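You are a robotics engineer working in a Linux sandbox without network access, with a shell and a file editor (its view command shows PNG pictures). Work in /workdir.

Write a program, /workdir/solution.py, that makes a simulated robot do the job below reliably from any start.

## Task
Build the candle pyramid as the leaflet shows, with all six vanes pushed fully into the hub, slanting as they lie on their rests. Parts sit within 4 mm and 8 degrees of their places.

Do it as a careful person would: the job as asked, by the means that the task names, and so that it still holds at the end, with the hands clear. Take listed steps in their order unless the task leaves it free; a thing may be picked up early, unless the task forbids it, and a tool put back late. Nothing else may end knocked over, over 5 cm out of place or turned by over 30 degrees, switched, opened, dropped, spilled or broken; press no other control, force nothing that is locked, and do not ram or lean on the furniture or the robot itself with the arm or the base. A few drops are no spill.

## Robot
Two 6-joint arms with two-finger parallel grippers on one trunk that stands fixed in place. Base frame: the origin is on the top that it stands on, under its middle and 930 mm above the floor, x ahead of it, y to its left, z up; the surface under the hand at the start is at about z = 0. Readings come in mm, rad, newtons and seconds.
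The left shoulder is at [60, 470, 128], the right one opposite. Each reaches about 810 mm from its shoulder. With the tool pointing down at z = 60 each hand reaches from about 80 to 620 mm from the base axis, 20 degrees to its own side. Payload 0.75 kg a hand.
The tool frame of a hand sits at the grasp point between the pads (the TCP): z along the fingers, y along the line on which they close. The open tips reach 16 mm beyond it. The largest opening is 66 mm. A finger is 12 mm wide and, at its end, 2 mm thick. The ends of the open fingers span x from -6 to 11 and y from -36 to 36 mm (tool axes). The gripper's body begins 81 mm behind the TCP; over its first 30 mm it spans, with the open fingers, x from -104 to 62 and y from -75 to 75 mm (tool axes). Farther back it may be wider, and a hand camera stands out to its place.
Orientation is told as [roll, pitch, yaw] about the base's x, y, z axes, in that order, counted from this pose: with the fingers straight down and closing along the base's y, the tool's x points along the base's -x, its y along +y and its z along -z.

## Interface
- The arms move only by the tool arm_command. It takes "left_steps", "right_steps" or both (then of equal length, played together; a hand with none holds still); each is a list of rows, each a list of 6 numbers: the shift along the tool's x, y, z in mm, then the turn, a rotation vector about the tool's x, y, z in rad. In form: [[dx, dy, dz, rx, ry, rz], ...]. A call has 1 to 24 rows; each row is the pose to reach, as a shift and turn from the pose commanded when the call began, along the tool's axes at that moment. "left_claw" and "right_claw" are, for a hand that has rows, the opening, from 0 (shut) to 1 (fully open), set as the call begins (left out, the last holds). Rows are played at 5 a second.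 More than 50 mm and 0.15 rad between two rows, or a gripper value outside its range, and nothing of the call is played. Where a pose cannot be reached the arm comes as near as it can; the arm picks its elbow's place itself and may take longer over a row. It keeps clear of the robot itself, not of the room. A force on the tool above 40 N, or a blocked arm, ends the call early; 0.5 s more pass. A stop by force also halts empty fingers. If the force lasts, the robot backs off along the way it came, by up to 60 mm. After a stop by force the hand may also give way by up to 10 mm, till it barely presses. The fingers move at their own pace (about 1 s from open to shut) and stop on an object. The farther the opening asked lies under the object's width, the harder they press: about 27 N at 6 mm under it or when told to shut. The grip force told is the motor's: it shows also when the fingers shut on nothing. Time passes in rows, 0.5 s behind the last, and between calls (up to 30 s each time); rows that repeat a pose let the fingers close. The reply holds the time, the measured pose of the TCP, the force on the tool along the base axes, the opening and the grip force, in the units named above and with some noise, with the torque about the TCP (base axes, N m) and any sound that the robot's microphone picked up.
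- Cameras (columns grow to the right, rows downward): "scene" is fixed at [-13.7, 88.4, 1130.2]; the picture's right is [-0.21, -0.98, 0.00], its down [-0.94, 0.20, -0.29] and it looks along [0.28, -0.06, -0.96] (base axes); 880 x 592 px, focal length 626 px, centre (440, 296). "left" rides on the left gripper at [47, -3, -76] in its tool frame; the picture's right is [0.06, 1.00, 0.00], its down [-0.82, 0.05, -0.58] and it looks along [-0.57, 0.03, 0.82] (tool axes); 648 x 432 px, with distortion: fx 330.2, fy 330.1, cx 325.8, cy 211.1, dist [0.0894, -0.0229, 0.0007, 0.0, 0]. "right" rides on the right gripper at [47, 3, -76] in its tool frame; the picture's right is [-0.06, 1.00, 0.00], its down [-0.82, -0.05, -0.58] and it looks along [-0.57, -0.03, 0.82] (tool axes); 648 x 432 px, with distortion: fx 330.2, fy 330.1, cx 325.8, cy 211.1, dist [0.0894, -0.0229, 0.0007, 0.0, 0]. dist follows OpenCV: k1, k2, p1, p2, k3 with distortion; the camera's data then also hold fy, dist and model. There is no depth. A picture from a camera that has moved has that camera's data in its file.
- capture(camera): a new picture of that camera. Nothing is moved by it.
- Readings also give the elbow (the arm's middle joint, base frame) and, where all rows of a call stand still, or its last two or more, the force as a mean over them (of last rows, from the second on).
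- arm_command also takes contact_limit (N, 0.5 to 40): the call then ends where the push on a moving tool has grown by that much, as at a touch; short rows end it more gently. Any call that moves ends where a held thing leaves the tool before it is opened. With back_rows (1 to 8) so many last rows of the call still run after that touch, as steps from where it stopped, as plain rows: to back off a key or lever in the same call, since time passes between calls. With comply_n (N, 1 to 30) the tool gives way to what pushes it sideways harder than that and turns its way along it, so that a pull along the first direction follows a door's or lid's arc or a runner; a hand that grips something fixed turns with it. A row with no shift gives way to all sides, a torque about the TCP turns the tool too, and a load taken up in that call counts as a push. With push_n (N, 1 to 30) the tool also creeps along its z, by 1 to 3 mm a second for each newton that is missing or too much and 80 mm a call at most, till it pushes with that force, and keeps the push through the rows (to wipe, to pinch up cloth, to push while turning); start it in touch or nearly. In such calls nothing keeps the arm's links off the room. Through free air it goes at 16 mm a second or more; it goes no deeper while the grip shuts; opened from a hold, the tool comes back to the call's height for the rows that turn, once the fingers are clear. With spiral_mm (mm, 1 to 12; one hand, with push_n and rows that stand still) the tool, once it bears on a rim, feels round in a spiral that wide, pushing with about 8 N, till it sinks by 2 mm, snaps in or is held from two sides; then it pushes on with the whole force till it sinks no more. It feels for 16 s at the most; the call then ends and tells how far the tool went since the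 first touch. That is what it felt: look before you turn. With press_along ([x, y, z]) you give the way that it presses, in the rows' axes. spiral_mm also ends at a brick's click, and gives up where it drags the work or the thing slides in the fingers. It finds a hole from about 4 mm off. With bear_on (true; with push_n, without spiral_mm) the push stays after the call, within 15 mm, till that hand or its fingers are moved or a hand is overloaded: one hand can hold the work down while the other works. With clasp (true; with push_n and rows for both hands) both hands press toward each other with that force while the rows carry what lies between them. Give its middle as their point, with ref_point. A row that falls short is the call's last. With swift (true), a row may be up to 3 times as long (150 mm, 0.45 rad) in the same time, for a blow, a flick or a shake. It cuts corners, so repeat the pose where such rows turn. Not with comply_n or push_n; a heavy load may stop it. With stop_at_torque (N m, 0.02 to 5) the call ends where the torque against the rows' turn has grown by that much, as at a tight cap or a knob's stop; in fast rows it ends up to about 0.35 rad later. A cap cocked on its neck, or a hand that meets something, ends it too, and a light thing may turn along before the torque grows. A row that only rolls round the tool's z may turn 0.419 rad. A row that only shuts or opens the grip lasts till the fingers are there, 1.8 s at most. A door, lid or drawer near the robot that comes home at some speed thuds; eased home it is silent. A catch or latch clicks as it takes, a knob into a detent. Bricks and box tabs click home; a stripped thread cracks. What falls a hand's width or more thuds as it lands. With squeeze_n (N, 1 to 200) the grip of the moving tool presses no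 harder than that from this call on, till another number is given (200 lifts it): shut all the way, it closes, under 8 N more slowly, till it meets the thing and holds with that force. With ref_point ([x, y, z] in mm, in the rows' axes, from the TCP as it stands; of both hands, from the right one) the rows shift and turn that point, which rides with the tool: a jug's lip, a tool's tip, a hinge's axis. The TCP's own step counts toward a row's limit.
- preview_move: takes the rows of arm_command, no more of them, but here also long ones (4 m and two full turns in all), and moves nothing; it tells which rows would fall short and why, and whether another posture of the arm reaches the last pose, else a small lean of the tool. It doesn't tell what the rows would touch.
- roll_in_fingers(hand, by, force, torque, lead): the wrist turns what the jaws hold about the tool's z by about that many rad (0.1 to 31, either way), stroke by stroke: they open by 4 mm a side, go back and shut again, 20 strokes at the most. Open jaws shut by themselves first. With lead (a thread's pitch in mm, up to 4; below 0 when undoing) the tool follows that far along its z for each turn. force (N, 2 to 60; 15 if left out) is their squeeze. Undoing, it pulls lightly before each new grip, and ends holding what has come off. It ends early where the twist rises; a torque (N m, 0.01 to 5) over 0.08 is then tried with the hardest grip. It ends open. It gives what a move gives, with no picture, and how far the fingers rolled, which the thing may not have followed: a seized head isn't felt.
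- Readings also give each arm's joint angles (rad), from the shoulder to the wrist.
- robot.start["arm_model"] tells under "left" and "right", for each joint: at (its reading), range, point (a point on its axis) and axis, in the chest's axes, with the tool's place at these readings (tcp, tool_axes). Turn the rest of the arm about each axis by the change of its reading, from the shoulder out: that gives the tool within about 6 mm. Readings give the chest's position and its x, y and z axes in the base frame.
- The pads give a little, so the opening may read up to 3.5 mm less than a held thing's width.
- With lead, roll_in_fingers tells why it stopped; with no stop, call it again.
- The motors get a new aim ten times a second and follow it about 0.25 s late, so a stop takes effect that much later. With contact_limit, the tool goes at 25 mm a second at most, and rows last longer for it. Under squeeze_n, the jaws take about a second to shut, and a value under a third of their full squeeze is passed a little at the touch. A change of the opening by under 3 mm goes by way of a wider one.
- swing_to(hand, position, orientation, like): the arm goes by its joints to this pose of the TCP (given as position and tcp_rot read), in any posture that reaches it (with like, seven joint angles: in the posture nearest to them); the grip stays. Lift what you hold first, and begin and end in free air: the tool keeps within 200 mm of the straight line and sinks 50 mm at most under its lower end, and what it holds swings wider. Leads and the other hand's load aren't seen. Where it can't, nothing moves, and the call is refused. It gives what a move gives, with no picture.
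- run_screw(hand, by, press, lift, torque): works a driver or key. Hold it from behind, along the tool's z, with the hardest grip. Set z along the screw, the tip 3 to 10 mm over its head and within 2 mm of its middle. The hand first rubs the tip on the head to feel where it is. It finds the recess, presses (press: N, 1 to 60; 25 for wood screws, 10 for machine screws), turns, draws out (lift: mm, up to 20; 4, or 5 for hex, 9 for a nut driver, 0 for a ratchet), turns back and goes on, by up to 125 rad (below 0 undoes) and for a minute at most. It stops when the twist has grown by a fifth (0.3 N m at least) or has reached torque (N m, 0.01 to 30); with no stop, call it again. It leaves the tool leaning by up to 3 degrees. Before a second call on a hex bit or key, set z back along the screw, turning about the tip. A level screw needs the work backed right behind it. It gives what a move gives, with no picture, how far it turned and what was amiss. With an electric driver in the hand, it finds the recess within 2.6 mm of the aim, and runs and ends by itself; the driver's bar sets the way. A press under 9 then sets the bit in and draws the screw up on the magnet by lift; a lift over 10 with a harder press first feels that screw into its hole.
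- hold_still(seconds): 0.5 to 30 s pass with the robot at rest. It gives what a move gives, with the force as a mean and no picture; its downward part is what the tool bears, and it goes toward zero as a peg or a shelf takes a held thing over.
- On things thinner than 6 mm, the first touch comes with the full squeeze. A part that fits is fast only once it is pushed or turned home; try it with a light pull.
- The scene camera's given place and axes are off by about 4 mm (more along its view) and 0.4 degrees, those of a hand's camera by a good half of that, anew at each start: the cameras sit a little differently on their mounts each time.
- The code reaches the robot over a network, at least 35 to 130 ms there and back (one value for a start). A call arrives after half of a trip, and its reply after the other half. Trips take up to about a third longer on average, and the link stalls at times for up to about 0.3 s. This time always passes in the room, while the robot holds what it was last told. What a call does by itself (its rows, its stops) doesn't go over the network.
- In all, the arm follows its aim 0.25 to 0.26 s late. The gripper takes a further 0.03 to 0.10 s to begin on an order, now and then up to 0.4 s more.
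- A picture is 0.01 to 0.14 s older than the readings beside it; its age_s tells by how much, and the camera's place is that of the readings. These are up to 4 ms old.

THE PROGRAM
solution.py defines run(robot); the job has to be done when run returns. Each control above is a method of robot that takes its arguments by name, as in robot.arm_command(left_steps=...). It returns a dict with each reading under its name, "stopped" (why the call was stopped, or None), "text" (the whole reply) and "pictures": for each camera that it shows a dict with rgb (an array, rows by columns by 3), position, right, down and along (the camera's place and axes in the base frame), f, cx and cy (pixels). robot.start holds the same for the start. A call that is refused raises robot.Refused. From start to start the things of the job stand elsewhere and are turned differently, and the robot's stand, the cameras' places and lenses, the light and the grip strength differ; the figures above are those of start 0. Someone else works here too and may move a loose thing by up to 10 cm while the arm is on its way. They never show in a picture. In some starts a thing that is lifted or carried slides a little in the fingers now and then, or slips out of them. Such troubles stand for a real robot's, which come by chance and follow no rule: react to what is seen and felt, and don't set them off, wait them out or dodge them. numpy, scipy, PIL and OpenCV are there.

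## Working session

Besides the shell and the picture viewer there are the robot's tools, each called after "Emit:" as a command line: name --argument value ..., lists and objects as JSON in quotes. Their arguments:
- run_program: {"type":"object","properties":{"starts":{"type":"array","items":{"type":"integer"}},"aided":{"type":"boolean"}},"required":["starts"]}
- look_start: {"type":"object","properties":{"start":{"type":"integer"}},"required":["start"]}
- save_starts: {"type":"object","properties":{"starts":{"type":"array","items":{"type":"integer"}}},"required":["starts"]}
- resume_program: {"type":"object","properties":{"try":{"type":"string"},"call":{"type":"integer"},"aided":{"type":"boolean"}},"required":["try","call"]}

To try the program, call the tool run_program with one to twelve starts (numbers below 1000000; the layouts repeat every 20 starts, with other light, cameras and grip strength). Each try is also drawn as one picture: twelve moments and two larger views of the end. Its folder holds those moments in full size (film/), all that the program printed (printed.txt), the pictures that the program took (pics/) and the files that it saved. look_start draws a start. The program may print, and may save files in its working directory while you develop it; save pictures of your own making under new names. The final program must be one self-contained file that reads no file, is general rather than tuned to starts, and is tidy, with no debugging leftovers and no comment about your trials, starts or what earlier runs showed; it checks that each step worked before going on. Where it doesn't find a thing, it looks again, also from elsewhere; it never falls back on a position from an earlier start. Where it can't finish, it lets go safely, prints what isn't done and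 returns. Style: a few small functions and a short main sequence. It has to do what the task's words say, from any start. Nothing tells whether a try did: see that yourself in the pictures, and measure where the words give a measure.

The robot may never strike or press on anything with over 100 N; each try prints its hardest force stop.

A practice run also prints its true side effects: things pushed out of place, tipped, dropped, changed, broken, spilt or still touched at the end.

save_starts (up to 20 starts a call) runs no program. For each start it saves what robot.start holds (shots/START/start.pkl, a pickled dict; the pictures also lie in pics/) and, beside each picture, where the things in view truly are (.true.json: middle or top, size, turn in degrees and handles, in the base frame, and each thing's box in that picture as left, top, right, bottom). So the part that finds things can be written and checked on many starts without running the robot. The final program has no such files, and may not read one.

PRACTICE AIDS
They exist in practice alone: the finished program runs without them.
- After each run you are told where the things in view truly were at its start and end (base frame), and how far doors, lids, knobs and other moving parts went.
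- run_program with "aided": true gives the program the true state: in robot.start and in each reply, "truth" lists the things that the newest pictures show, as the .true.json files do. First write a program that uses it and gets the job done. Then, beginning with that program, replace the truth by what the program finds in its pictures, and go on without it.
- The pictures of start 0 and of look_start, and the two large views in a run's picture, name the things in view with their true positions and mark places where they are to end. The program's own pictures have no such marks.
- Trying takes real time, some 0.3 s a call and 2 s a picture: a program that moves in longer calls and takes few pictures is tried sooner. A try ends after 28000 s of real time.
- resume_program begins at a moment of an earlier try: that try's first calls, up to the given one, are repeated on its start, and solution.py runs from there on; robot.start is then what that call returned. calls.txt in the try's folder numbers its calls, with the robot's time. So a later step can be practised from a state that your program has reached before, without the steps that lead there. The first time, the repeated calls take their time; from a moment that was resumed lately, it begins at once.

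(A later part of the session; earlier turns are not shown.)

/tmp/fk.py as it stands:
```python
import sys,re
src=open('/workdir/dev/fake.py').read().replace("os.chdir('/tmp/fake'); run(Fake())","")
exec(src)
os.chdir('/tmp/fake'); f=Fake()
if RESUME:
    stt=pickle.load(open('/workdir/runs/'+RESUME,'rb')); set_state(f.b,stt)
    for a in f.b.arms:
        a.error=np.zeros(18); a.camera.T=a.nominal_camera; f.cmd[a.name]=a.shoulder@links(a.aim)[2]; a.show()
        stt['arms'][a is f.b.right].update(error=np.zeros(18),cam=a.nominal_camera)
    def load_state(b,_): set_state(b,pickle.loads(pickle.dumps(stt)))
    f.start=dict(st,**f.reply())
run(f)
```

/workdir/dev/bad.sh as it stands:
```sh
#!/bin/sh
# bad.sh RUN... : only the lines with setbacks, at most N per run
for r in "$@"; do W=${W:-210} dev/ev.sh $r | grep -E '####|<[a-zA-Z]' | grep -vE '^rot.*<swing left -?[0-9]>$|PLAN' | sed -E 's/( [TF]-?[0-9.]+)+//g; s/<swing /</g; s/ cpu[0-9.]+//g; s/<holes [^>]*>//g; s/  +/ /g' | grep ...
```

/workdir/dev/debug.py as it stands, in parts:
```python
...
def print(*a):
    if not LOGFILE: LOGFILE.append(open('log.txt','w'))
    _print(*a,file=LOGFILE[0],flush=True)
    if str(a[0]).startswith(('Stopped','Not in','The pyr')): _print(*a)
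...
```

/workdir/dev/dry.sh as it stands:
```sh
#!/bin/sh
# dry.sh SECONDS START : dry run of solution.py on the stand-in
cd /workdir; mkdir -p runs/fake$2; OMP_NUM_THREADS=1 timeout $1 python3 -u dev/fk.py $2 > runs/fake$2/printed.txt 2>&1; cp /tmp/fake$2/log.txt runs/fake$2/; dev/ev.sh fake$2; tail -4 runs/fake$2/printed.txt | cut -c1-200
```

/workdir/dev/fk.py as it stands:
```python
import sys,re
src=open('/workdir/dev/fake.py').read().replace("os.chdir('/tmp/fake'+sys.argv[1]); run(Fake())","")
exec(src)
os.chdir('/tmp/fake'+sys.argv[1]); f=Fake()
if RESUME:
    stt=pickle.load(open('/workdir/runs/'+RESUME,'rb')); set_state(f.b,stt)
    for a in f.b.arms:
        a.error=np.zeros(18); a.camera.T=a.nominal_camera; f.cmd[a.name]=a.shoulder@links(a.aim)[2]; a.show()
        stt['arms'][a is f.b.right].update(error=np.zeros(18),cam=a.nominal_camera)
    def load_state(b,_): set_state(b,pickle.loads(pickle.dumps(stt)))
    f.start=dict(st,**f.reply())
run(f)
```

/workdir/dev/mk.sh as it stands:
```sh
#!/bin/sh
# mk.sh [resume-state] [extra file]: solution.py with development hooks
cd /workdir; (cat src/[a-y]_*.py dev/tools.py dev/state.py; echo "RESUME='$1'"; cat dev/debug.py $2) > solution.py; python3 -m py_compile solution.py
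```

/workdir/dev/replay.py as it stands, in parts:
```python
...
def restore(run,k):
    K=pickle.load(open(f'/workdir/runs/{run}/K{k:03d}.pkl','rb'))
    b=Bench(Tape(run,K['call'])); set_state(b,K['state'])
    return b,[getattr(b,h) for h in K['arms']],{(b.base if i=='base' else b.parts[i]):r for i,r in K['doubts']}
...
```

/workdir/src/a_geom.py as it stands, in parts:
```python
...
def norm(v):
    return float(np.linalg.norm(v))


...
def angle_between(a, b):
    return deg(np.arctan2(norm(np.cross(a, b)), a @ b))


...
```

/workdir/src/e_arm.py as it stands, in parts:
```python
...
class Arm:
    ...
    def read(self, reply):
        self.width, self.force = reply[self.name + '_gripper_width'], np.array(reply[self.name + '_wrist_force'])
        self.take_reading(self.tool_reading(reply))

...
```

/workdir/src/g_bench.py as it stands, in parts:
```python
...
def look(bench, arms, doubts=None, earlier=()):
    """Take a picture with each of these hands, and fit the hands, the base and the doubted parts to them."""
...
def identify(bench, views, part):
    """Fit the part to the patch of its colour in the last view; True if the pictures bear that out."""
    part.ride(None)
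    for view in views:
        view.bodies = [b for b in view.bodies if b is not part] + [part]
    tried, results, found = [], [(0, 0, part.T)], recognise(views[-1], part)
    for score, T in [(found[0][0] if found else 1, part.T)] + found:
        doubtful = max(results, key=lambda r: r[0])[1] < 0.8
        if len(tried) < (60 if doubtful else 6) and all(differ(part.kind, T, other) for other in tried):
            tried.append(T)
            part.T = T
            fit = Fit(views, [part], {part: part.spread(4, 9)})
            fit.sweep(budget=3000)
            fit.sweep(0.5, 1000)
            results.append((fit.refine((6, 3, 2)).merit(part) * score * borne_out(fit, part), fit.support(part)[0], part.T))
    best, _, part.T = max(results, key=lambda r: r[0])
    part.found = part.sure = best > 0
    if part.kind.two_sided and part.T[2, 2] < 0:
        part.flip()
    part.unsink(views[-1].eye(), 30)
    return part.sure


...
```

```bash
cd /workdir; export OMP_NUM_THREADS=1; sed -i 's/key=lambda r: r\[0\])\[1\] < 0.8$/key=lambda r: r[0])[1] < 0.9/' src/g_bench.py; grep -n "doubtful =" src/g_bench.py
cat > dev/t21.py <<'E'
"identify anew on every logged first examine look; report differences"
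exec(open('/workdir/dev/replay.py').read())
import re
n=0; tt=[]
for f in sorted(glob.glob('runs/%s_*/log.txt'%sys.argv[1])):
    run=f.split('/')[1]; L=open(f).read().split('\n'); pi=None
    for i,l in enumerate(L):
        m=re.match(r'== state before \w+ (\d+)',l)
        if m: pi=int(m[1])
        if 'DROP' in l or 'Setback' in l: break
        m=re.match(r' identify (\w+) True \[(.*?)\] tilt(\S+)',l)
        if m and L[i-1].startswith(' look'):
            k=int(re.match(r' look(\d+)',L[i-1])[1]); b,arms,d=restore(run,k); part=b.parts[pi]
            v=look(b,arms).views[0]; t=time.process_time(); ok=identify(b,[v],part); tt.append(time.process_time()-t); n+=1
            dp=norm(part.T[:3,3]-np.array(m[2].split(),float)); dt=angle_between(part.T[:3,2],Z)-float(m[3])
            if not ok or dp>3 or abs(dt)>5: print(run,k,m[1],ok,'moved %.1f tilt %s -> %.1f'%(dp,m[3],dt+float(m[3])),flush=True)
print(n,'cpu mean %.1f max %.1f'%(np.mean(tt),max(tt)))
E
(timeout 500 python3 dev/t21.py 021 > /tmp/o1.txt 2>&1 &); timeout 500 python3 dev/t21.py 019; cat /tmp/o1.txt
```

```text
232:        doubtful = max(results, key=lambda r: r[0])[1] < 0.9
57 cpu mean 1.8 max 5.3
35 cpu mean 2.0 max 5.4
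```

```bash
cd /workdir; cp -r src bak/src_i; dev/mk.sh "" dev/x_drop.py; dev/dry.sh 100 3 | cut -c1-150 | head -8
```

```text
#### fake3
 <swing PLAN {'pillar': 1, 'hub': 0, 'vane': 1, 'for>
tur0 c35 t45: laz148/lean35/dn g4.5 > 6.6 0.0 T-0.0
sin2 c64 t84: raz-94/lean29/up g18.5 > 4.0 -0.0 T-0.1
sin3 c97 t125: raz90/lean35/dn g18.5 > 4.1 -0.0 T-0.1
sin4 c129 t155: laz-135/lean35/dn g18.5 > 3.8 -0.0 T0.1 T-0.0 T0.1 T0.1
pil5 c167 t204: laz-150/lean35/dn g18.5 > 6.0 0.0 T0.0
pil6 c194 t236: laz-105/lean35/dn g18.5 <swing DROP pillar [ 67. 168. 152.]> <the pillar left the fingers>
```

Emit:
run_program --starts '[120,122,123,125,126,128,130,132,133,135,137,139]'

```text
start 120: the program ran to its end; ended at 830 s after 278 calls; force stops 0; side effects: none; picture: runs/023_start120/film.png
truly, at the start (base frame, mm): green turntable middle [169.0, 142.0, 77.0], turned 110.0 degrees; carol singer middle [496.0, -117.0, 42.0], turned -167.0 degrees; carol singer middle [321.0, -465.0, 30.0], turned -101.0 degrees; carol singer middle [495.0, -404.0, 42.0], turned -89.0 degrees; turned pillar middle [270.0, 285.0, 81.0], turned -90.0 degrees; turned pillar middle [330.0, 285.0, 81.0], turned -90.0 degrees; turned pillar middle [390.0, 285.0, 81.0], turned -90.0 degrees; turned pillar middle [450.0, 285.0, 81.0], turned -90.0 degrees; roof cross middle [472.0, 155.0, 18.0], turned -45.0 degrees; vane hub middle [476.0, -463.0, 20.0], turned -11.0 degrees; pyramid vane middle [259.0, -245.0, 30.0], turned -91.0 degrees; pyramid vane middle [259.0, -377.0, 30.0], turned -91.0 degrees; pyramid vane middle [329.0, -245.0, 30.0], turned -91.0 degrees; pyramid vane middle [329.0, -377.0, 30.0], turned -91.0 degrees; pyramid vane middle [399.0, -245.0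, 30.0], turned -91.0 degrees; pyramid vane middle [399.0, -377.0, 30.0], turned -91.0 degrees
truly, at the end (base frame, mm): green turntable middle [360.0, -60.0, 103.0], turned -134.0 degrees; carol singer middle [333.0, -87.0, 69.0], turned -137.0 degrees; carol singer middle [354.0, -260.0, 22.0], turned 179.0 degrees; carol singer middle [397.0, -69.0, 69.0], turned -89.0 degrees; turned pillar middle [270.0, 285.0, 81.0], turned -90.0 degrees; turned pillar middle [330.0, 285.0, 81.0], turned -90.0 degrees; turned pillar middle [390.0, 285.0, 81.0], turned -90.0 degrees; turned pillar middle [450.0, 285.0, 81.0], turned -90.0 degrees; roof cross middle [472.0, 155.0, 18.0], turned -45.0 degrees; vane hub middle [476.0, -463.0, 20.0], turned -11.0 degrees; pyramid vane middle [259.0, -245.0, 30.0], turned -91.0 degrees; pyramid vane middle [259.0, -377.0, 30.0], turned -91.0 degrees; pyramid vane middle [329.0, -245.0, 30.0], turned -91.0 degrees; pyramid vane middle [329.0, -377.0, 30.0], turned -91.0 degrees; pyramid vane middle [399.0, -246.0, 30.0], turned -91.0 degrees; pyramid vane middle [399.0, -377.0, 30.0], turned -91.0 degrees
Stopped: the singer step could not be finished
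Not in place: 1 x hub, 1 x singer, 4 x pillar, 1 x cross, 6 x vane

start 122: the program ran to its end; ended at 797 s after 280 calls; force stops 0; side effects: none; picture: runs/023_start122/film.png
truly, at the start (base frame, mm): green turntable middle [119.0, 195.0, 79.0], turned 88.0 degrees; carol singer middle [447.0, -384.0, 10.0], turned -170.0 degrees; carol singer middle [163.0, -229.0, 42.0], turned 7.0 degrees; carol singer middle [407.0, -155.0, 42.0], turned 147.0 degrees; turned pillar middle [220.0, 385.0, 81.0], turned -90.0 degrees; turned pillar middle [280.0, 385.0, 81.0], turned -90.0 degrees; turned pillar middle [340.0, 385.0, 81.0], turned -90.0 degrees; turned pillar middle [400.0, 385.0, 81.0], turned -90.0 degrees; roof cross middle [422.0, 255.0, 18.0], turned -45.0 degrees; vane hub middle [125.0, -308.0, 20.0], turned -45.0 degrees; pyramid vane middle [209.0, -145.0, 30.0], turned -91.0 degrees; pyramid vane middle [209.0, -277.0, 30.0], turned -91.0 degrees; pyramid vane middle [279.0, -145.0, 30.0], turned -91.0 degrees; pyramid vane middle [279.0, -277.0, 30.0], turned -91.0 degrees; pyramid vane middle [349.0, -145.0, 30.0], turned -91.0 degrees; pyramid vane middle [349.0, -277.0, 30.0], turned -91.0 degrees
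truly, at the end (base frame, mm): green turntable middle [310.0, 40.0, 103.0], turned 124.0 degrees; carol singer middle [542.0, -159.0, 10.0], turned 30.0 degrees; carol singer middle [348.0, 42.0, 69.0], turned -83.0 degrees; carol singer middle [293.0, 6.0, 69.0], turned 118.0 degrees; turned pillar middle [220.0, 385.0, 81.0], turned -90.0 degrees; turned pillar middle [280.0, 385.0, 81.0], turned -90.0 degrees; turned pillar middle [340.0, 385.0, 81.0], turned -90.0 degrees; turned pillar middle [400.0, 385.0, 81.0], turned -90.0 degrees; roof cross middle [422.0, 255.0, 18.0], turned -45.0 degrees; vane hub middle [125.0, -308.0, 20.0], turned -45.0 degrees; pyramid vane middle [209.0, -145.0, 30.0], turned -91.0 degrees; pyramid vane middle [209.0, -277.0, 30.0], turned -91.0 degrees; pyramid vane middle [279.0, -145.0, 30.0], turned -91.0 degrees; pyramid vane middle [279.0, -277.0, 30.0], turned -91.0 degrees; pyramid vane middle [349.0, -145.0, 30.0], turned -91.0 degrees; pyramid vane middle [349.0, -277.0, 30.0], turned -91.0 degrees
Stopped: the singer step could not be finished
Not in place: 1 x hub, 1 x singer, 4 x pillar, 1 x cross, 6 x vane

start 123: the program ran to its end; ended at 1355 s after 705 calls; force stops 0; side effects: none; picture: runs/023_start123/film.png
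truly, at the start (base frame, mm): green turntable middle [115.0, 219.0, 79.0], turned 13.0 degrees; carol singer middle [146.0, 86.0, 30.0], turned 136.0 degrees; carol singer middle [386.0, -128.0, 22.0], turned 86.0 degrees; carol singer middle [444.0, -58.0, 42.0], turned 84.0 degrees; turned pillar middle [220.0, 385.0, 81.0], turned -90.0 degrees; turned pillar middle [280.0, 385.0, 81.0], turned -90.0 degrees; turned pillar middle [340.0, 385.0, 81.0], turned -90.0 degrees; turned pillar middle [400.0, 385.0, 81.0], turned -90.0 degrees; roof cross middle [422.0, 255.0, 18.0], turned -45.0 degrees; vane hub middle [447.0, -366.0, 20.0], turned 15.0 degrees; pyramid vane middle [209.0, -145.0, 30.0], turned -91.0 degrees; pyramid vane middle [209.0, -277.0, 30.0], turned -91.0 degrees; pyramid vane middle [279.0, -145.0, 30.0], turned -91.0 degrees; pyramid vane middle [279.0, -277.0, 30.0], turned -91.0 degrees; pyramid vane middle [349.0, -145.0, 30.0], turned -90.0 degrees; pyramid vane middle [349.0, -277.0, 30.0], turned -91.0 degrees
truly, at the end (base frame, mm): green turntable middle [310.0, 40.0, 103.0], turned 116.0 degrees; carol singer middle [293.0, 74.0, 69.0], turned 163.0 degrees; carol singer middle [347.0, 37.0, 69.0], turned -19.0 degrees; carol singer middle [288.0, 9.0, 69.0], turned 109.0 degrees; turned pillar middle [370.0, -20.0, 87.0], turned -15.0 degrees; turned pillar middle [370.0, 100.0, 87.0], turned -90.0 degrees; turned pillar middle [300.0, -567.0, 10.0], turned -100.0 degrees; turned pillar middle [250.0, -20.0, 87.0], turned -150.0 degrees; roof cross middle [422.0, 255.0, 18.0], turned -45.0 degrees; vane hub middle [447.0, -366.0, 20.0], turned 15.0 degrees; pyramid vane middle [209.0, -145.0, 30.0], turned -91.0 degrees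; pyramid vane middle [209.0, -277.0, 30.0], turned -91.0 degrees; pyramid vane middle [279.0, -150.0, 29.0], turned -91.0 degrees; pyramid vane middle [279.0, -277.0, 30.0], turned -91.0 degrees; pyramid vane middle [349.0, -145.0, 30.0], turned -90.0 degrees; pyramid vane middle [349.0, -277.0, 30.0], turned -91.0 degrees
Stopped: the pillar step could not be finished
Not in place: 1 x hub, 1 x pillar, 1 x cross, 6 x vane

start 125: the program ran to its end; ended at 731 s after 263 calls; force stops 0; side effects: none; picture: runs/023_start125/film.png
truly, at the start (base frame, mm): green turntable middle [111.0, 144.0, 77.0], turned 3.0 degrees; carol singer middle [337.0, -364.0, 30.0], turned -115.0 degrees; carol singer middle [401.0, -191.0, 42.0], turned 87.0 degrees; carol singer middle [445.0, -292.0, 42.0], turned 88.0 degrees; turned pillar middle [220.0, 385.0, 81.0], turned -90.0 degrees; turned pillar middle [280.0, 385.0, 81.0], turned -90.0 degrees; turned pillar middle [340.0, 385.0, 81.0], turned -90.0 degrees; turned pillar middle [400.0, 385.0, 81.0], turned -90.0 degrees; roof cross middle [422.0, 255.0, 18.0], turned -45.0 degrees; vane hub middle [431.0, -375.0, 20.0], turned 75.0 degrees; pyramid vane middle [209.0, -145.0, 30.0], turned -91.0 degrees; pyramid vane middle [209.0, -277.0, 30.0], turned -91.0 degrees; pyramid vane middle [279.0, -145.0, 30.0], turned -91.0 degrees; pyramid vane middle [279.0, -277.0, 30.0], turned -91.0 degrees; pyramid vane middle [349.0, -145.0, 30.0], turned -91.0 degrees; pyramid vane middle [349.0, -277.0, 30.0], turned -91.0 degrees
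truly, at the end (base frame, mm): green turntable middle [310.0, 40.0, 103.0], turned 118.0 degrees; carol singer middle [348.0, 39.0, 69.0], turned -147.0 degrees; carol singer middle [364.0, -255.0, 22.0], turned 4.0 degrees; carol singer middle [290.0, 8.0, 69.0], turned 159.0 degrees; turned pillar middle [220.0, 385.0, 81.0], turned -90.0 degrees; turned pillar middle [280.0, 385.0, 81.0], turned -90.0 degrees; turned pillar middle [340.0, 385.0, 81.0], turned -90.0 degrees; turned pillar middle [400.0, 385.0, 81.0], turned -90.0 degrees; roof cross middle [422.0, 255.0, 18.0], turned -45.0 degrees; vane hub middle [431.0, -375.0, 20.0], turned 75.0 degrees; pyramid vane middle [209.0, -145.0, 30.0], turned -91.0 degrees; pyramid vane middle [209.0, -277.0, 30.0], turned -91.0 degrees; pyramid vane middle [279.0, -145.0, 30.0], turned -91.0 degrees; pyramid vane middle [279.0, -277.0, 30.0], turned -91.0 degrees; pyramid vane middle [349.0, -145.0, 30.0], turned -91.0 degrees; pyramid vane middle [349.0, -277.0, 30.0], turned -90.0 degrees
Stopped: the singer step could not be finished
Not in place: 1 x hub, 1 x singer, 4 x pillar, 1 x cross, 6 x vane

start 126: the program ran to its end; ended at 1149 s after 767 calls; force stops 0; side effects: none; picture: runs/023_start126/film.png
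truly, at the start (base frame, mm): green turntable middle [146.0, 93.0, 77.0], turned 134.0 degrees; carol singer middle [501.0, 28.0, 42.0], turned 123.0 degrees; carol singer middle [457.0, -153.0, 42.0], turned 80.0 degrees; carol singer middle [229.0, -78.0, 42.0], turned -88.0 degrees; turned pillar middle [270.0, 335.0, 81.0], turned -90.0 degrees; turned pillar middle [330.0, 335.0, 81.0], turned -90.0 degrees; turned pillar middle [390.0, 335.0, 81.0], turned -90.0 degrees; turned pillar middle [450.0, 335.0, 81.0], turned -90.0 degrees; roof cross middle [472.0, 205.0, 18.0], turned -45.0 degrees; vane hub middle [468.0, -361.0, 32.0], turned 30.0 degrees; pyramid vane middle [259.0, -195.0, 30.0], turned -91.0 degrees; pyramid vane middle [259.0, -327.0, 30.0], turned -91.0 degrees; pyramid vane middle [329.0, -195.0, 30.0], turned -91.0 degrees; pyramid vane middle [329.0, -327.0, 30.0], turned -91.0 degrees; pyramid vane middle [399.0, -195.0, 30.0], turned -91.0 degrees; pyramid vane middle [399.0, -327.0, 30.0], turned -91.0 degrees
truly, at the end (base frame, mm): green turntable middle [361.0, -10.0, 103.0], turned -134.0 degrees; carol singer middle [398.0, -19.0, 69.0], turned -38.0 degrees; carol singer middle [334.0, -38.0, 69.0], turned 110.0 degrees; carol singer middle [350.0, 26.0, 69.0], turned -56.0 degrees; turned pillar middle [420.0, -70.0, 87.0], turned -26.0 degrees; turned pillar middle [420.0, 50.0, 87.0], turned -60.0 degrees; turned pillar middle [300.0, -70.0, 87.0], turned 166.0 degrees; turned pillar middle [300.0, 50.0, 87.0], turned -166.0 degrees; roof cross middle [360.0, -10.0, 148.0], turned -45.0 degrees; vane hub middle [360.0, -10.0, 186.0], turned -9.0 degrees; pyramid vane middle [319.0, -59.0, 175.0], turned -131.0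 degrees; pyramid vane middle [401.0, 39.0, 175.0], turned 50.0 degrees; pyramid vane middle [297.0, 2.0, 175.0], turned 169.0 degrees; pyramid vane middle [423.0, -21.0, 176.0], turned -10.0 degrees; pyramid vane middle [339.0, 50.0, 175.0], turned 109.0 degrees; pyramid vane middle [381.0, -70.0, 176.0], turned -71.0 degrees
The pyramid is built.

start 128: the program ran to its end; ended at 1208 s after 805 calls; force stops 0; side effects: none; picture: runs/023_start128/film.png
truly, at the start (base frame, mm): green turntable middle [136.0, 279.0, 77.0], turned 134.0 degrees; carol singer middle [414.0, -161.0, 42.0], turned 109.0 degrees; carol singer middle [115.0, -278.0, 10.0], turned 92.0 degrees; carol singer middle [383.0, -212.0, 22.0], turned 90.0 degrees; turned pillar middle [220.0, 385.0, 81.0], turned -90.0 degrees; turned pillar middle [280.0, 385.0, 81.0], turned -90.0 degrees; turned pillar middle [340.0, 385.0, 81.0], turned -90.0 degrees; turned pillar middle [400.0, 385.0, 81.0], turned -90.0 degrees; roof cross middle [422.0, 255.0, 18.0], turned -45.0 degrees; vane hub middle [454.0, -351.0, 27.0], turned -165.0 degrees; pyramid vane middle [209.0, -145.0, 30.0], turned -91.0 degrees; pyramid vane middle [209.0, -277.0, 30.0], turned -91.0 degrees; pyramid vane middle [279.0, -145.0, 30.0], turned -91.0 degrees; pyramid vane middle [279.0, -277.0, 30.0], turned -91.0 degrees; pyramid vane middle [349.0, -145.0, 30.0], turned -91.0 degrees; pyramid vane middle [349.0, -277.0, 30.0], turned -91.0 degrees
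truly, at the end (base frame, mm): green turntable middle [309.0, 42.0, 103.0], turned -113.0 degrees; carol singer middle [294.0, 6.0, 69.0], turned 161.0 degrees; carol singer middle [287.0, 72.0, 69.0], turned 80.0 degrees; carol singer middle [347.0, 46.0, 69.0], turned 62.0 degrees; turned pillar middle [370.0, -19.0, 87.0], turned 0.0 degrees; turned pillar middle [369.0, 101.0, 87.0], turned 150.0 degrees; turned pillar middle [249.0, -19.0, 87.0], turned 165.0 degrees; turned pillar middle [249.0, 101.0, 87.0], turned 165.0 degrees; roof cross middle [309.0, 42.0, 148.0], turned -135.0 degrees; vane hub middle [309.0, 42.0, 186.0], turned 178.0 degrees; pyramid vane middle [275.0, -11.0, 176.0], turned -124.0 degrees; pyramid vane middle [344.0, 95.0, 175.0], turned 57.0 degrees; pyramid vane middle [245.0, 46.0, 175.0], turned 175.0 degrees; pyramid vane middle [373.0, 38.0, 175.0], turned -4.0 degrees; pyramid vane middle [280.0, 99.0, 175.0], turned 117.0 degrees; pyramid vane middle [338.0, -15.0, 175.0], turned -64.0 degrees
The pyramid is built.

start 130: the program ran to its end; ended at 1140 s after 744 calls; force stops 0; side effects: none; picture: runs/023_start130/film.png
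truly, at the start (base frame, mm): green turntable middle [204.0, 236.0, 84.0], turned -90.0 degrees; carol singer middle [160.0, -168.0, 30.0], turned -38.0 degrees; carol singer middle [492.0, -427.0, 10.0], turned 0.0 degrees; carol singer middle [164.0, -377.0, 10.0], turned 92.0 degrees; turned pillar middle [270.0, 335.0, 81.0], turned -90.0 degrees; turned pillar middle [330.0, 335.0, 81.0], turned -90.0 degrees; turned pillar middle [390.0, 335.0, 81.0], turned -90.0 degrees; turned pillar middle [450.0, 335.0, 81.0], turned -90.0 degrees; roof cross middle [472.0, 205.0, 18.0], turned -45.0 degrees; vane hub middle [490.0, -335.0, 32.0], turned -90.0 degrees; pyramid vane middle [259.0, -195.0, 30.0], turned -91.0 degrees; pyramid vane middle [259.0, -327.0, 30.0], turned -91.0 degrees; pyramid vane middle [329.0, -195.0, 30.0], turned -91.0 degrees; pyramid vane middle [329.0, -327.0, 30.0], turned -91.0 degrees; pyramid vane middle [399.0, -195.0, 30.0], turned -91.0 degrees; pyramid vane middle [399.0, -327.0, 30.0], turned -91.0 degrees
truly, at the end (base frame, mm): green turntable middle [360.0, -8.0, 103.0], turned -15.0 degrees; carol singer middle [350.0, 29.0, 69.0], turned 9.0 degrees; carol singer middle [333.0, -35.0, 69.0], turned -177.0 degrees; carol singer middle [397.0, -18.0, 69.0], turned -4.0 degrees; turned pillar middle [420.0, -69.0, 87.0], turned -1.0 degrees; turned pillar middle [420.0, 51.0, 87.0], turned -60.0 degrees; turned pillar middle [300.0, -69.0, 87.0], turned 165.0 degrees; turned pillar middle [300.0, 51.0, 87.0], turned -165.0 degrees; roof cross middle [360.0, -8.0, 148.0], turned -45.0 degrees; vane hub middle [360.0, -8.0, 186.0], turned 51.0 degrees; pyramid vane middle [401.0, 41.0, 175.0], turned 49.0 degrees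; pyramid vane middle [320.0, -57.0, 176.0], turned -129.0 degrees; pyramid vane middle [423.0, -19.0, 175.0], turned -10.0 degrees; pyramid vane middle [298.0, 4.0, 176.0], turned 169.0 degrees; pyramid vane middle [383.0, -67.0, 175.0], turned -69.0 degrees; pyramid vane middle [339.0, 52.0, 175.0], turned 109.0 degrees
The pyramid is built.

start 132: the program ran to its end; ended at 1077 s after 716 calls; force stops 0; side effects: none; picture: runs/023_start132/film.png
truly, at the start (base frame, mm): green turntable middle [136.0, 250.0, 77.0], turned -83.0 degrees; carol singer middle [415.0, -93.0, 42.0], turned -173.0 degrees; carol singer middle [452.0, 18.0, 42.0], turned -122.0 degrees; carol singer middle [444.0, -307.0, 42.0], turned -6.0 degrees; turned pillar middle [220.0, 385.0, 81.0], turned -90.0 degrees; turned pillar middle [280.0, 385.0, 81.0], turned -90.0 degrees; turned pillar middle [340.0, 385.0, 81.0], turned -90.0 degrees; turned pillar middle [400.0, 385.0, 81.0], turned -90.0 degrees; roof cross middle [422.0, 255.0, 18.0], turned -45.0 degrees; vane hub middle [445.0, -374.0, 20.0], turned 167.0 degrees; pyramid vane middle [209.0, -145.0, 30.0], turned -91.0 degrees; pyramid vane middle [209.0, -277.0, 30.0], turned -91.0 degrees; pyramid vane middle [279.0, -145.0, 30.0], turned -91.0 degrees; pyramid vane middle [279.0, -277.0, 30.0], turned -91.0 degrees; pyramid vane middle [349.0, -145.0, 30.0], turned -91.0 degrees; pyramid vane middle [349.0, -277.0, 30.0], turned -91.0 degrees
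truly, at the end (base frame, mm): green turntable middle [310.0, 40.0, 103.0], turned -2.0 degrees; carol singer middle [290.0, 8.0, 69.0], turned -143.0 degrees; carol singer middle [348.0, 39.0, 69.0], turned 144.0 degrees; carol singer middle [293.0, 74.0, 69.0], turned 67.0 degrees; turned pillar middle [370.0, -20.0, 87.0], turned -30.0 degrees; turned pillar middle [370.0, 100.0, 87.0], turned -105.0 degrees; turned pillar middle [250.0, -20.0, 87.0], turned 165.0 degrees; turned pillar middle [250.0, 100.0, 87.0], turned 180.0 degrees; roof cross middle [310.0, 40.0, 148.0], turned -45.0 degrees; vane hub middle [311.0, 41.0, 186.0], turned -4.0 degrees; pyramid vane middle [347.0, 93.0, 175.0], turned 54.0 degrees; pyramid vane middle [275.0, -12.0, 176.0], turned -124.0 degrees; pyramid vane middle [374.0, 36.0, 175.0], turned -4.0 degrees; pyramid vane middle [247.0, 47.0, 175.0], turned 174.0 degrees; pyramid vane middle [339.0, -16.0, 175.0], turned -63.0 degrees; pyramid vane middle [284.0, 98.0, 175.0], turned 114.0 degrees
The pyramid is built.

start 133: the program ran to its end; ended at 1167 s after 766 calls; force stops 0; side effects: none; picture: runs/023_start133/film.png
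truly, at the start (base frame, mm): green turntable middle [156.0, 221.0, 77.0], turned 116.0 degrees; carol singer middle [508.0, 15.0, 42.0], turned 16.0 degrees; carol singer middle [506.0, -433.0, 10.0], turned 5.0 degrees; carol singer middle [220.0, -99.0, 42.0], turned 98.0 degrees; turned pillar middle [270.0, 335.0, 81.0], turned -90.0 degrees; turned pillar middle [330.0, 335.0, 81.0], turned -90.0 degrees; turned pillar middle [390.0, 335.0, 81.0], turned -90.0 degrees; turned pillar middle [450.0, 335.0, 81.0], turned -90.0 degrees; roof cross middle [472.0, 205.0, 18.0], turned -45.0 degrees; vane hub middle [490.0, -335.0, 32.0], turned -90.0 degrees; pyramid vane middle [259.0, -195.0, 30.0], turned -91.0 degrees; pyramid vane middle [259.0, -327.0, 30.0], turned -91.0 degrees; pyramid vane middle [329.0, -195.0, 30.0], turned -91.0 degrees; pyramid vane middle [329.0, -327.0, 30.0], turned -91.0 degrees; pyramid vane middle [399.0, -195.0, 30.0], turned -91.0 degrees; pyramid vane middle [399.0, -327.0, 30.0], turned -91.0 degrees
truly, at the end (base frame, mm): green turntable middle [360.0, -10.0, 103.0], turned -146.0 degrees; carol singer middle [358.0, 28.0, 69.0], turned -24.0 degrees; carol singer middle [394.0, -26.0, 69.0], turned -37.0 degrees; carol singer middle [329.0, -31.0, 69.0], turned 117.0 degrees; turned pillar middle [420.0, -70.0, 87.0], turned 0.0 degrees; turned pillar middle [420.0, 50.0, 87.0], turned -60.0 degrees; turned pillar middle [300.0, -70.0, 87.0], turned 165.0 degrees; turned pillar middle [300.0, 50.0, 87.0], turned -166.0 degrees; roof cross middle [361.0, -10.0, 148.0], turned -135.0 degrees; vane hub middle [360.0, -10.0, 186.0], turned 52.0 degrees; pyramid vane middle [401.0, 40.0, 175.0], turned 50.0 degrees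; pyramid vane middle [321.0, -59.0, 176.0], turned -128.0 degrees; pyramid vane middle [424.0, -19.0, 175.0], turned -8.0 degrees; pyramid vane middle [297.0, 1.0, 175.0], turned 170.0 degrees; pyramid vane middle [384.0, -68.0, 175.0], turned -68.0 degrees; pyramid vane middle [338.0, 50.0, 175.0], turned 110.0 degrees
The pyramid is built.

start 135: the program ran to its end; ended at 819 s after 292 calls; force stops 0; side effects: none; picture: runs/023_start135/film.png
truly, at the start (base frame, mm): green turntable middle [131.0, 141.0, 79.0], turned -7.0 degrees; carol singer middle [496.0, -288.0, 22.0], turned -90.0 degrees; carol singer middle [168.0, -85.0, 42.0], turned 52.0 degrees; carol singer middle [116.0, -282.0, 30.0], turned 30.0 degrees; turned pillar middle [220.0, 285.0, 81.0], turned -90.0 degrees; turned pillar middle [280.0, 285.0, 81.0], turned -90.0 degrees; turned pillar middle [340.0, 285.0, 81.0], turned -90.0 degrees; turned pillar middle [400.0, 285.0, 81.0], turned -90.0 degrees; roof cross middle [422.0, 155.0, 18.0], turned -45.0 degrees; vane hub middle [266.0, -478.0, 20.0], turned -170.0 degrees; pyramid vane middle [209.0, -245.0, 30.0], turned -91.0 degrees; pyramid vane middle [209.0, -377.0, 30.0], turned -91.0 degrees; pyramid vane middle [279.0, -245.0, 30.0], turned -91.0 degrees; pyramid vane middle [279.0, -377.0, 30.0], turned -91.0 degrees; pyramid vane middle [349.0, -245.0, 30.0], turned -91.0 degrees; pyramid vane middle [349.0, -377.0, 30.0], turned -91.0 degrees
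truly, at the end (base frame, mm): green turntable middle [310.0, -60.0, 103.0], turned -14.0 degrees; carol singer middle [534.0, -216.0, 10.0], turned 1.0 degrees; carol singer middle [300.0, -23.0, 69.0], turned 80.0 degrees; carol singer middle [283.0, -87.0, 69.0], turned 76.0 degrees; turned pillar middle [220.0, 285.0, 81.0], turned -90.0 degrees; turned pillar middle [280.0, 285.0, 81.0], turned -90.0 degrees; turned pillar middle [340.0, 285.0, 81.0], turned -90.0 degrees; turned pillar middle [400.0, 285.0, 81.0], turned -90.0 degrees; roof cross middle [422.0, 155.0, 18.0], turned -45.0 degrees; vane hub middle [266.0, -478.0, 20.0], turned -170.0 degrees; pyramid vane middle [209.0, -245.0, 30.0], turned -91.0 degrees; pyramid vane middle [209.0, -377.0, 30.0], turned -91.0 degrees; pyramid vane middle [279.0, -245.0, 30.0], turned -91.0 degrees; pyramid vane middle [279.0, -377.0, 30.0], turned -91.0 degrees; pyramid vane middle [349.0, -245.0, 30.0], turned -91.0 degrees; pyramid vane middle [349.0, -377.0, 30.0], turned -91.0 degrees
Stopped: the singer step could not be finished
Not in place: 1 x hub, 1 x singer, 4 x pillar, 1 x cross, 6 x vane

start 137: the program ran to its end; ended at 1150 s after 827 calls; force stops 0; side effects: none; picture: runs/023_start137/film.png
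truly, at the start (base frame, mm): green turntable middle [240.0, 245.0, 94.0], turned -90.0 degrees; carol singer middle [442.0, -8.0, 42.0], turned -49.0 degrees; carol singer middle [260.0, -384.0, 30.0], turned -173.0 degrees; carol singer middle [402.0, -212.0, 42.0], turned 157.0 degrees; turned pillar middle [220.0, 385.0, 81.0], turned -90.0 degrees; turned pillar middle [280.0, 385.0, 81.0], turned -90.0 degrees; turned pillar middle [340.0, 385.0, 81.0], turned -90.0 degrees; turned pillar middle [400.0, 385.0, 81.0], turned -90.0 degrees; roof cross middle [422.0, 255.0, 18.0], turned -45.0 degrees; vane hub middle [133.0, -205.0, 20.0], turned -20.0 degrees; pyramid vane middle [209.0, -145.0, 30.0], turned -91.0 degrees; pyramid vane middle [209.0, -277.0, 30.0], turned -91.0 degrees; pyramid vane middle [279.0, -145.0, 30.0], turned -91.0 degrees; pyramid vane middle [279.0, -277.0, 30.0], turned -91.0 degrees; pyramid vane middle [349.0, -145.0, 30.0], turned -91.0 degrees; pyramid vane middle [349.0, -277.0, 30.0], turned -91.0 degrees
truly, at the end (base frame, mm): green turntable middle [310.0, 40.0, 103.0], turned -119.0 degrees; carol singer middle [291.0, 6.0, 69.0], turned 158.0 degrees; carol singer middle [348.0, 40.0, 69.0], turned 129.0 degrees; turned pillar middle [370.0, -20.0, 87.0], turned -15.0 degrees; turned pillar middle [370.0, 100.0, 87.0], turned -90.0 degrees; turned pillar middle [250.0, -20.0, 87.0], turned 165.0 degrees; turned pillar middle [250.0, 100.0, 87.0], turned -179.0 degrees; roof cross middle [311.0, 40.0, 148.0], turned 45.0 degrees; vane hub middle [310.0, 40.0, 186.0], turned 113.0 degrees; pyramid vane middle [349.0, 90.0, 175.0], turned 52.0 degrees; pyramid vane middle [273.0, -11.0, 176.0], turned -126.0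 degrees; pyramid vane middle [374.0, 33.0, 175.0], turned -6.0 degrees; pyramid vane middle [247.0, 49.0, 176.0], turned 171.0 degrees; pyramid vane middle [337.0, -18.0, 175.0], turned -65.0 degrees; pyramid vane middle [287.0, 99.0, 175.0], turned 111.0 degrees; long cardboard box middle [340.0, -680.0, 100.0], turned -178.0 degrees
The pyramid is built.

start 139: the program ran to its end; ended at 1501 s after 983 calls; force stops 0; side effects: none; picture: runs/023_start139/film.png
truly, at the start (base frame, mm): green turntable middle [132.0, 205.0, 84.0], turned 42.0 degrees; carol singer middle [111.0, 48.0, 10.0], turned 94.0 degrees; carol singer middle [416.0, -306.0, 42.0], turned -13.0 degrees; carol singer middle [316.0, -418.0, 30.0], turned -140.0 degrees; turned pillar middle [220.0, 335.0, 81.0], turned -90.0 degrees; turned pillar middle [280.0, 335.0, 81.0], turned -90.0 degrees; turned pillar middle [340.0, 335.0, 81.0], turned -90.0 degrees; turned pillar middle [400.0, 335.0, 81.0], turned -90.0 degrees; roof cross middle [422.0, 205.0, 18.0], turned -45.0 degrees; vane hub middle [452.0, -421.0, 20.0], turned -43.0 degrees; pyramid vane middle [209.0, -195.0, 30.0], turned -91.0 degrees; pyramid vane middle [209.0, -327.0, 30.0], turned -91.0 degrees; pyramid vane middle [279.0, -195.0, 30.0], turned -91.0 degrees; pyramid vane middle [279.0, -327.0, 30.0], turned -91.0 degrees; pyramid vane middle [349.0, -195.0, 30.0], turned -91.0 degrees; pyramid vane middle [349.0, -327.0, 30.0], turned -91.0 degrees
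truly, at the end (base frame, mm): green turntable middle [311.0, -10.0, 103.0], turned 126.0 degrees; carol singer middle [289.0, 21.0, 69.0], turned 45.0 degrees; carol singer middle [295.0, -44.0, 69.0], turned -52.0 degrees; carol singer middle [348.0, -6.0, 69.0], turned -149.0 degrees; turned pillar middle [370.0, -70.0, 87.0], turned 1.0 degrees; turned pillar middle [370.0, 50.0, 87.0], turned -75.0 degrees; turned pillar middle [250.0, -70.0, 87.0], turned 150.0 degrees; turned pillar middle [250.0, 50.0, 87.0], turned 179.0 degrees; roof cross middle [311.0, -9.0, 148.0], turned -45.0 degrees; vane hub middle [311.0, -9.0, 186.0], turned -7.0 degrees; pyramid vane middle [350.0, 41.0, 175.0], turned 52.0 degrees; pyramid vane middle [273.0, -60.0, 176.0], turned -127.0 degrees; pyramid vane middle [374.0, -17.0, 175.0], turned -7.0 degrees; pyramid vane middle [248.0, -1.0, 175.0], turned 171.0 degrees; pyramid vane middle [337.0, -68.0, 175.0], turned -65.0 degrees; pyramid vane middle [287.0, 49.0, 175.0], turned 112.0 degrees
The pyramid is built.
```

```bash
cd /workdir; N=7 W=230 dev/bad.sh $(ls runs | grep ^023)
```

```text
#### 023_start120
tur0 c35 t50: laz-176/lean22/dn g5.0 <DROP turntable [-69. 116. 85.]> <the turntable left the fingers>
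sin3 c117 t201: raz135/lean35/dn g18.2 <DROP singer [ 20. -227. 146.]> !132 ['heard: thud'] <the singer left the fingers>
sin3 c173 t284: lNONE <staging 17> lNONE <no grasp for the singer>
sin3 c183 t306: lNONE <staging 19> lNONE <no grasp for the singer>
sin3 c193 t357: lNONE <staging 16> lNONE <no grasp for the singer>
sin3 c204 t424: lNONE <staging 18> lNONE <no grasp for the singer>
#### 023_start122
tur0 c35 t55: laz-151/lean25/dn g4.9 !46 stopped in row 7 (left hand): the held thing left the tool; the commande <the turntable left the fingers>
sin2 c84 t164: raz101/lean15/up g18.6 <DROP singer [ 124. -256. 121.]> <the singer left the fingers>
sin2 c177 t301: lNONE <staging 16> lNONE <no grasp for the singer>
sin2 c197 t366: lNONE <staging 17> lNONE <no grasp for the singer>
sin2 c218 t476: lNONE <staging 18> lNONE <no grasp for the singer>
sin2 c223 t501: lNONE <staging 19> lNONE <no grasp for the singer>
#### 023_start123
tur0 c35 t52: laz148/lean35/dn g4.9 <DROP turntable [-99. 75. 112.]> <the turntable left the fingers>
pil7 c253 t389: laz75/lean35/dn g18.1 <DROP pillar [-76. -53. 189.]> !264 ['heard: thud'] <the pillar left the fingers>
pil7 c267 t422: raz131/lean29/up <staging 16> raz9/lean29/up g18.3 raz-41/lean36/up <the pillar is not as it was seen>
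pil7 c296 t510: raz-180/lean41/up <the pillar is not as it was seen>
pil7 c301 t526: raz-31/lean12/up <the pillar is not as it was seen>
pil7 c306 t542: idF idF <the pillar is not where it was seen>
#### 023_start125
sin4 c141 t208: raz-46/lean35/dn g18.6 <DROP singer [ 90. -231. 112.]> <the singer left the fingers>
sin4 c159 t244: lNONE <staging 17> lNONE <no grasp for the singer>
sin4 c205 t436: lNONE <staging 18> lNONE <no grasp for the singer>
sin4 c246 t641: lNONE <staging 16> lNONE <no grasp for the singer>
sin4 c251 t664: lNONE <staging 19> lNONE <no grasp for the singer>
sin4 c256 t686: lNONE <staging 19> lNONE <no grasp for the singer> <Stopped: the singer step could not be finished> <Not in place: 1 x hub, 1 x singer, 4 x pillar, 1 x>
#### 023_start126
sin2 c64 t100: laz-76/lean36/dn g18.5 <DROP singer [111. 60. 104.]> <the singer left the fingers>
pil8 c280 t424: laz15/lean25/dn g18.4 <slid [ 2. 1. -15.] [ 1. -2. 0.]> > 3.6 -0.9
hub1 c352 t517: raz-44/lean33/dn g14.4 <DROP hub [ 105. -350. 104.]> <the hub left the fingers>
hub1 c367 t548: raz136/lean34/dn <the hub is not as it was seen>
van12 c494 t730: raz90/lean20/dn g6.9 <DROP vane [ -81. -131. 198.]> <the vane left the fingers>
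van12 c507 t754: raz78/lean32/dn <staging 20> raz78/lean27/dn g7.1 raz27/lean29/dn g6.9 > 13.4 12.7 9.3 3.0 0.4
#### 023_start128
sin2 c76 t115: lNONE <staging 19> raz0/lean0/up g18.6 raz-121/lean34/up g18.4 > 4.1 0.2
sin3 c126 t211: raz1/lean43/up g18.6 <DROP singer [-175. -113. 126.]> !141 ['heard: thud'] <the singer left the fingers>
pil6 c255 t424: laz90/lean15/dn g18.2 <DROP pillar [ 20. 272. 133.]> g10.7 <slid [ 1. 0. -37.] [-1. -0. -0.]> > 25.3! > 24.9! > 23.1! > 22.5! > 22.8 > 13.5 > 13.7 <the pillar does not go into its hole>
pil6 c314 t505: <slid [ -0. -0. -13.] [-0. 0. 0.]> > 9.1 2.4 0.6
van11 c513 t774: raz90/lean20/dn g6.8 <DROP vane [ -40. -161. 140.]> !523 ['heard: thud'] <the vane left the fingers>
pre12 c786 t1176: g0.1 <The pyramid is built.>
#### 023_start130
tur0 c35 t52: laz-164/lean10/dn g4.9 <DROP turntable [-27. 49. 87.]> <the turntable left the fingers>
sin2 c86 t157: lNONE <staging 16> raz180/lean34/up g18.5 raz-30/lean25/up g18.5 > 3.6 1.1 0.6
pil5 c227 t382: laz-165/lean35/dn g18.5 <slid [ 1. -0. -7.] [-0. 1. -0.]> > 9.4 9.1 > 9.4 9.3 > 9.4 9.4 > 4.0 0.2
pil8 c350 t556: laz15/lean25/dn g18.2 <DROP pillar [-38. 86. 126.]> g18.0 <slid [ -2. -0. -26.] [ 0. -1. 0.]> > 6.9 0.2
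cro9 c385 t608: laz45/lean25/dn g25.0 <the cross left the fingers> !393 stopped in row 1 (left hand): the held thing left the tool; the command
cro9 c394 t627: laz-41/lean20/dn g25.0 <DROP cross [140. 74. 248.]> !415 ['heard: thud'] <the cross left the fingers>
#### 023_start132
sin3 c105 t151: laz-90/lean36/dn g18.6 <DROP singer [101. 1. 104.]> <the singer left the fingers>
sin3 c155 t229: lNONE <staging 21> laz-50/lean3/dn g18.6 laz37/lean39/up g18.7 > 3.6 0.4
hub1 c367 t566: raz-87/lean34/dn g14.4 <DROP hub [ 136. -288. 92.]> <the hub left the fingers>
van12 c524 t795: raz90/lean20/dn g6.8 <DROP vane [-100. -191. 90.]> <the vane left the fingers>
van15 c680 t1024: raz90/lean20/dn g6.8 > 10.5 2.7 -0.1 <The pyramid is built.>
#### 023_start133
sin2 c64 t103: raz95/lean14/up g18.7 <DROP singer [ 72. -74. 200.]> !82 ['heard: thud'] <the singer left the fingers>
hub1 c374 t575: raz-44/lean36/dn g14.6 <DROP hub [ 37. -53. 206.]> <the hub left the fingers>
van11 c470 t723: raz90/lean20/dn g6.8 <DROP vane [ -66. -113. 197.]> !480 ['heard: thud'] <the vane left the fingers>
van11 c483 t749: raz86/lean21/dn <staging 20> raz73/lean22/dn g7.0 raz91/lean17/dn g6.9 > 13.4 11.1 8.7 4.9 2.0 0.2
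van15 c723 t1106: raz90/lean20/dn g6.9 > 12.8 10.6 5.0 4.2 0.1 <The pyramid is built.>
#### 023_start135
tur0 c35 t49: raz83/lean35/dn g4.8 <slid [ 0. -0. -26.] [-0. 1. 1.]> > 11.9 > 11.8 > 5.2 0.0
sin2 c79 t129: lNONE <staging 17> raz180/lean0/up g18.4 raz119/lean44/up g18.6 <DROP singer [ 157. -222. 90.]> <the singer left the fingers>
sin2 c190 t306: lNONE <staging 17> lNONE <no grasp for the singer>
sin2 c200 t327: lNONE <staging 16> lNONE <no grasp for the singer>
sin2 c225 t453: lNONE <staging 18> lNONE <no grasp for the singer>
sin2 c240 t527: lNONE <staging 19> lNONE <no grasp for the singer>
#### 023_start137
tur0 c35 t57: laz30/lean35/dn g5.2 <DROP turntable [-28. 64. 82.]> g5.3 <slid [ 1. 1. -31.] [ 0. -2. -0.]> > 5.9 0.3
cro9 c302 t441: laz-45/lean15/dn g25.1 <DROP cross [ 64. 94. 208.]> <the cross left the fingers>
rot13 c608 t835: g0.1 <left 2> <FORGET>
van10 c621 t858: idF idF <the vane is not where it was seen>
van15 c692 t961: raz90/lean20/dn g8.8 <DROP vane [ -63. -181. 163.]> !702 ['heard: thud'] <the vane left the fingers>
van15 c705 t985: raz47/lean15/dn <staging 21> raz56/lean19/dn g24.9 raz91/lean24/dn g6.9 > 13.5 > 12.8 12.1 11.5 > 12.9 12.3 13.0 > 12.8 11.1 8.7 4.3 1.5 1.1 0.7
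#### 023_start139
sin2 c64 t101: lNONE <staging 16> laz-178/lean1/dn g18.7 laz-27/lean44/up g18.6 > 8.4 7.9 > 4.0 1.2 0.8
cro9 c318 t491: laz45/lean20/dn g25.2 <DROP cross [133. 139. 219.]> <the cross left the fingers>
cro9 c331 t520: laz-68/lean26/dn g25.2 <slid [-0. -0. 16.] [-27. 7. -1.]> <no way to put the cross in as it is held>
cro9 c355 t562: <the left arm cannot reach>
cro9 c359 t583: <staging aside> laz-45/lean15/dn g25.3 > 35.0 29.3 23.7 16.7 11.8 9.0 9.7 10.5 8.3 6.5 7.3 <the cross is not home in its seat>
cro9 c427 t662: raz130/lean40/dn g25.2 7.2 7.1 6.9 6.6 <the cross is not home in its seat>
```

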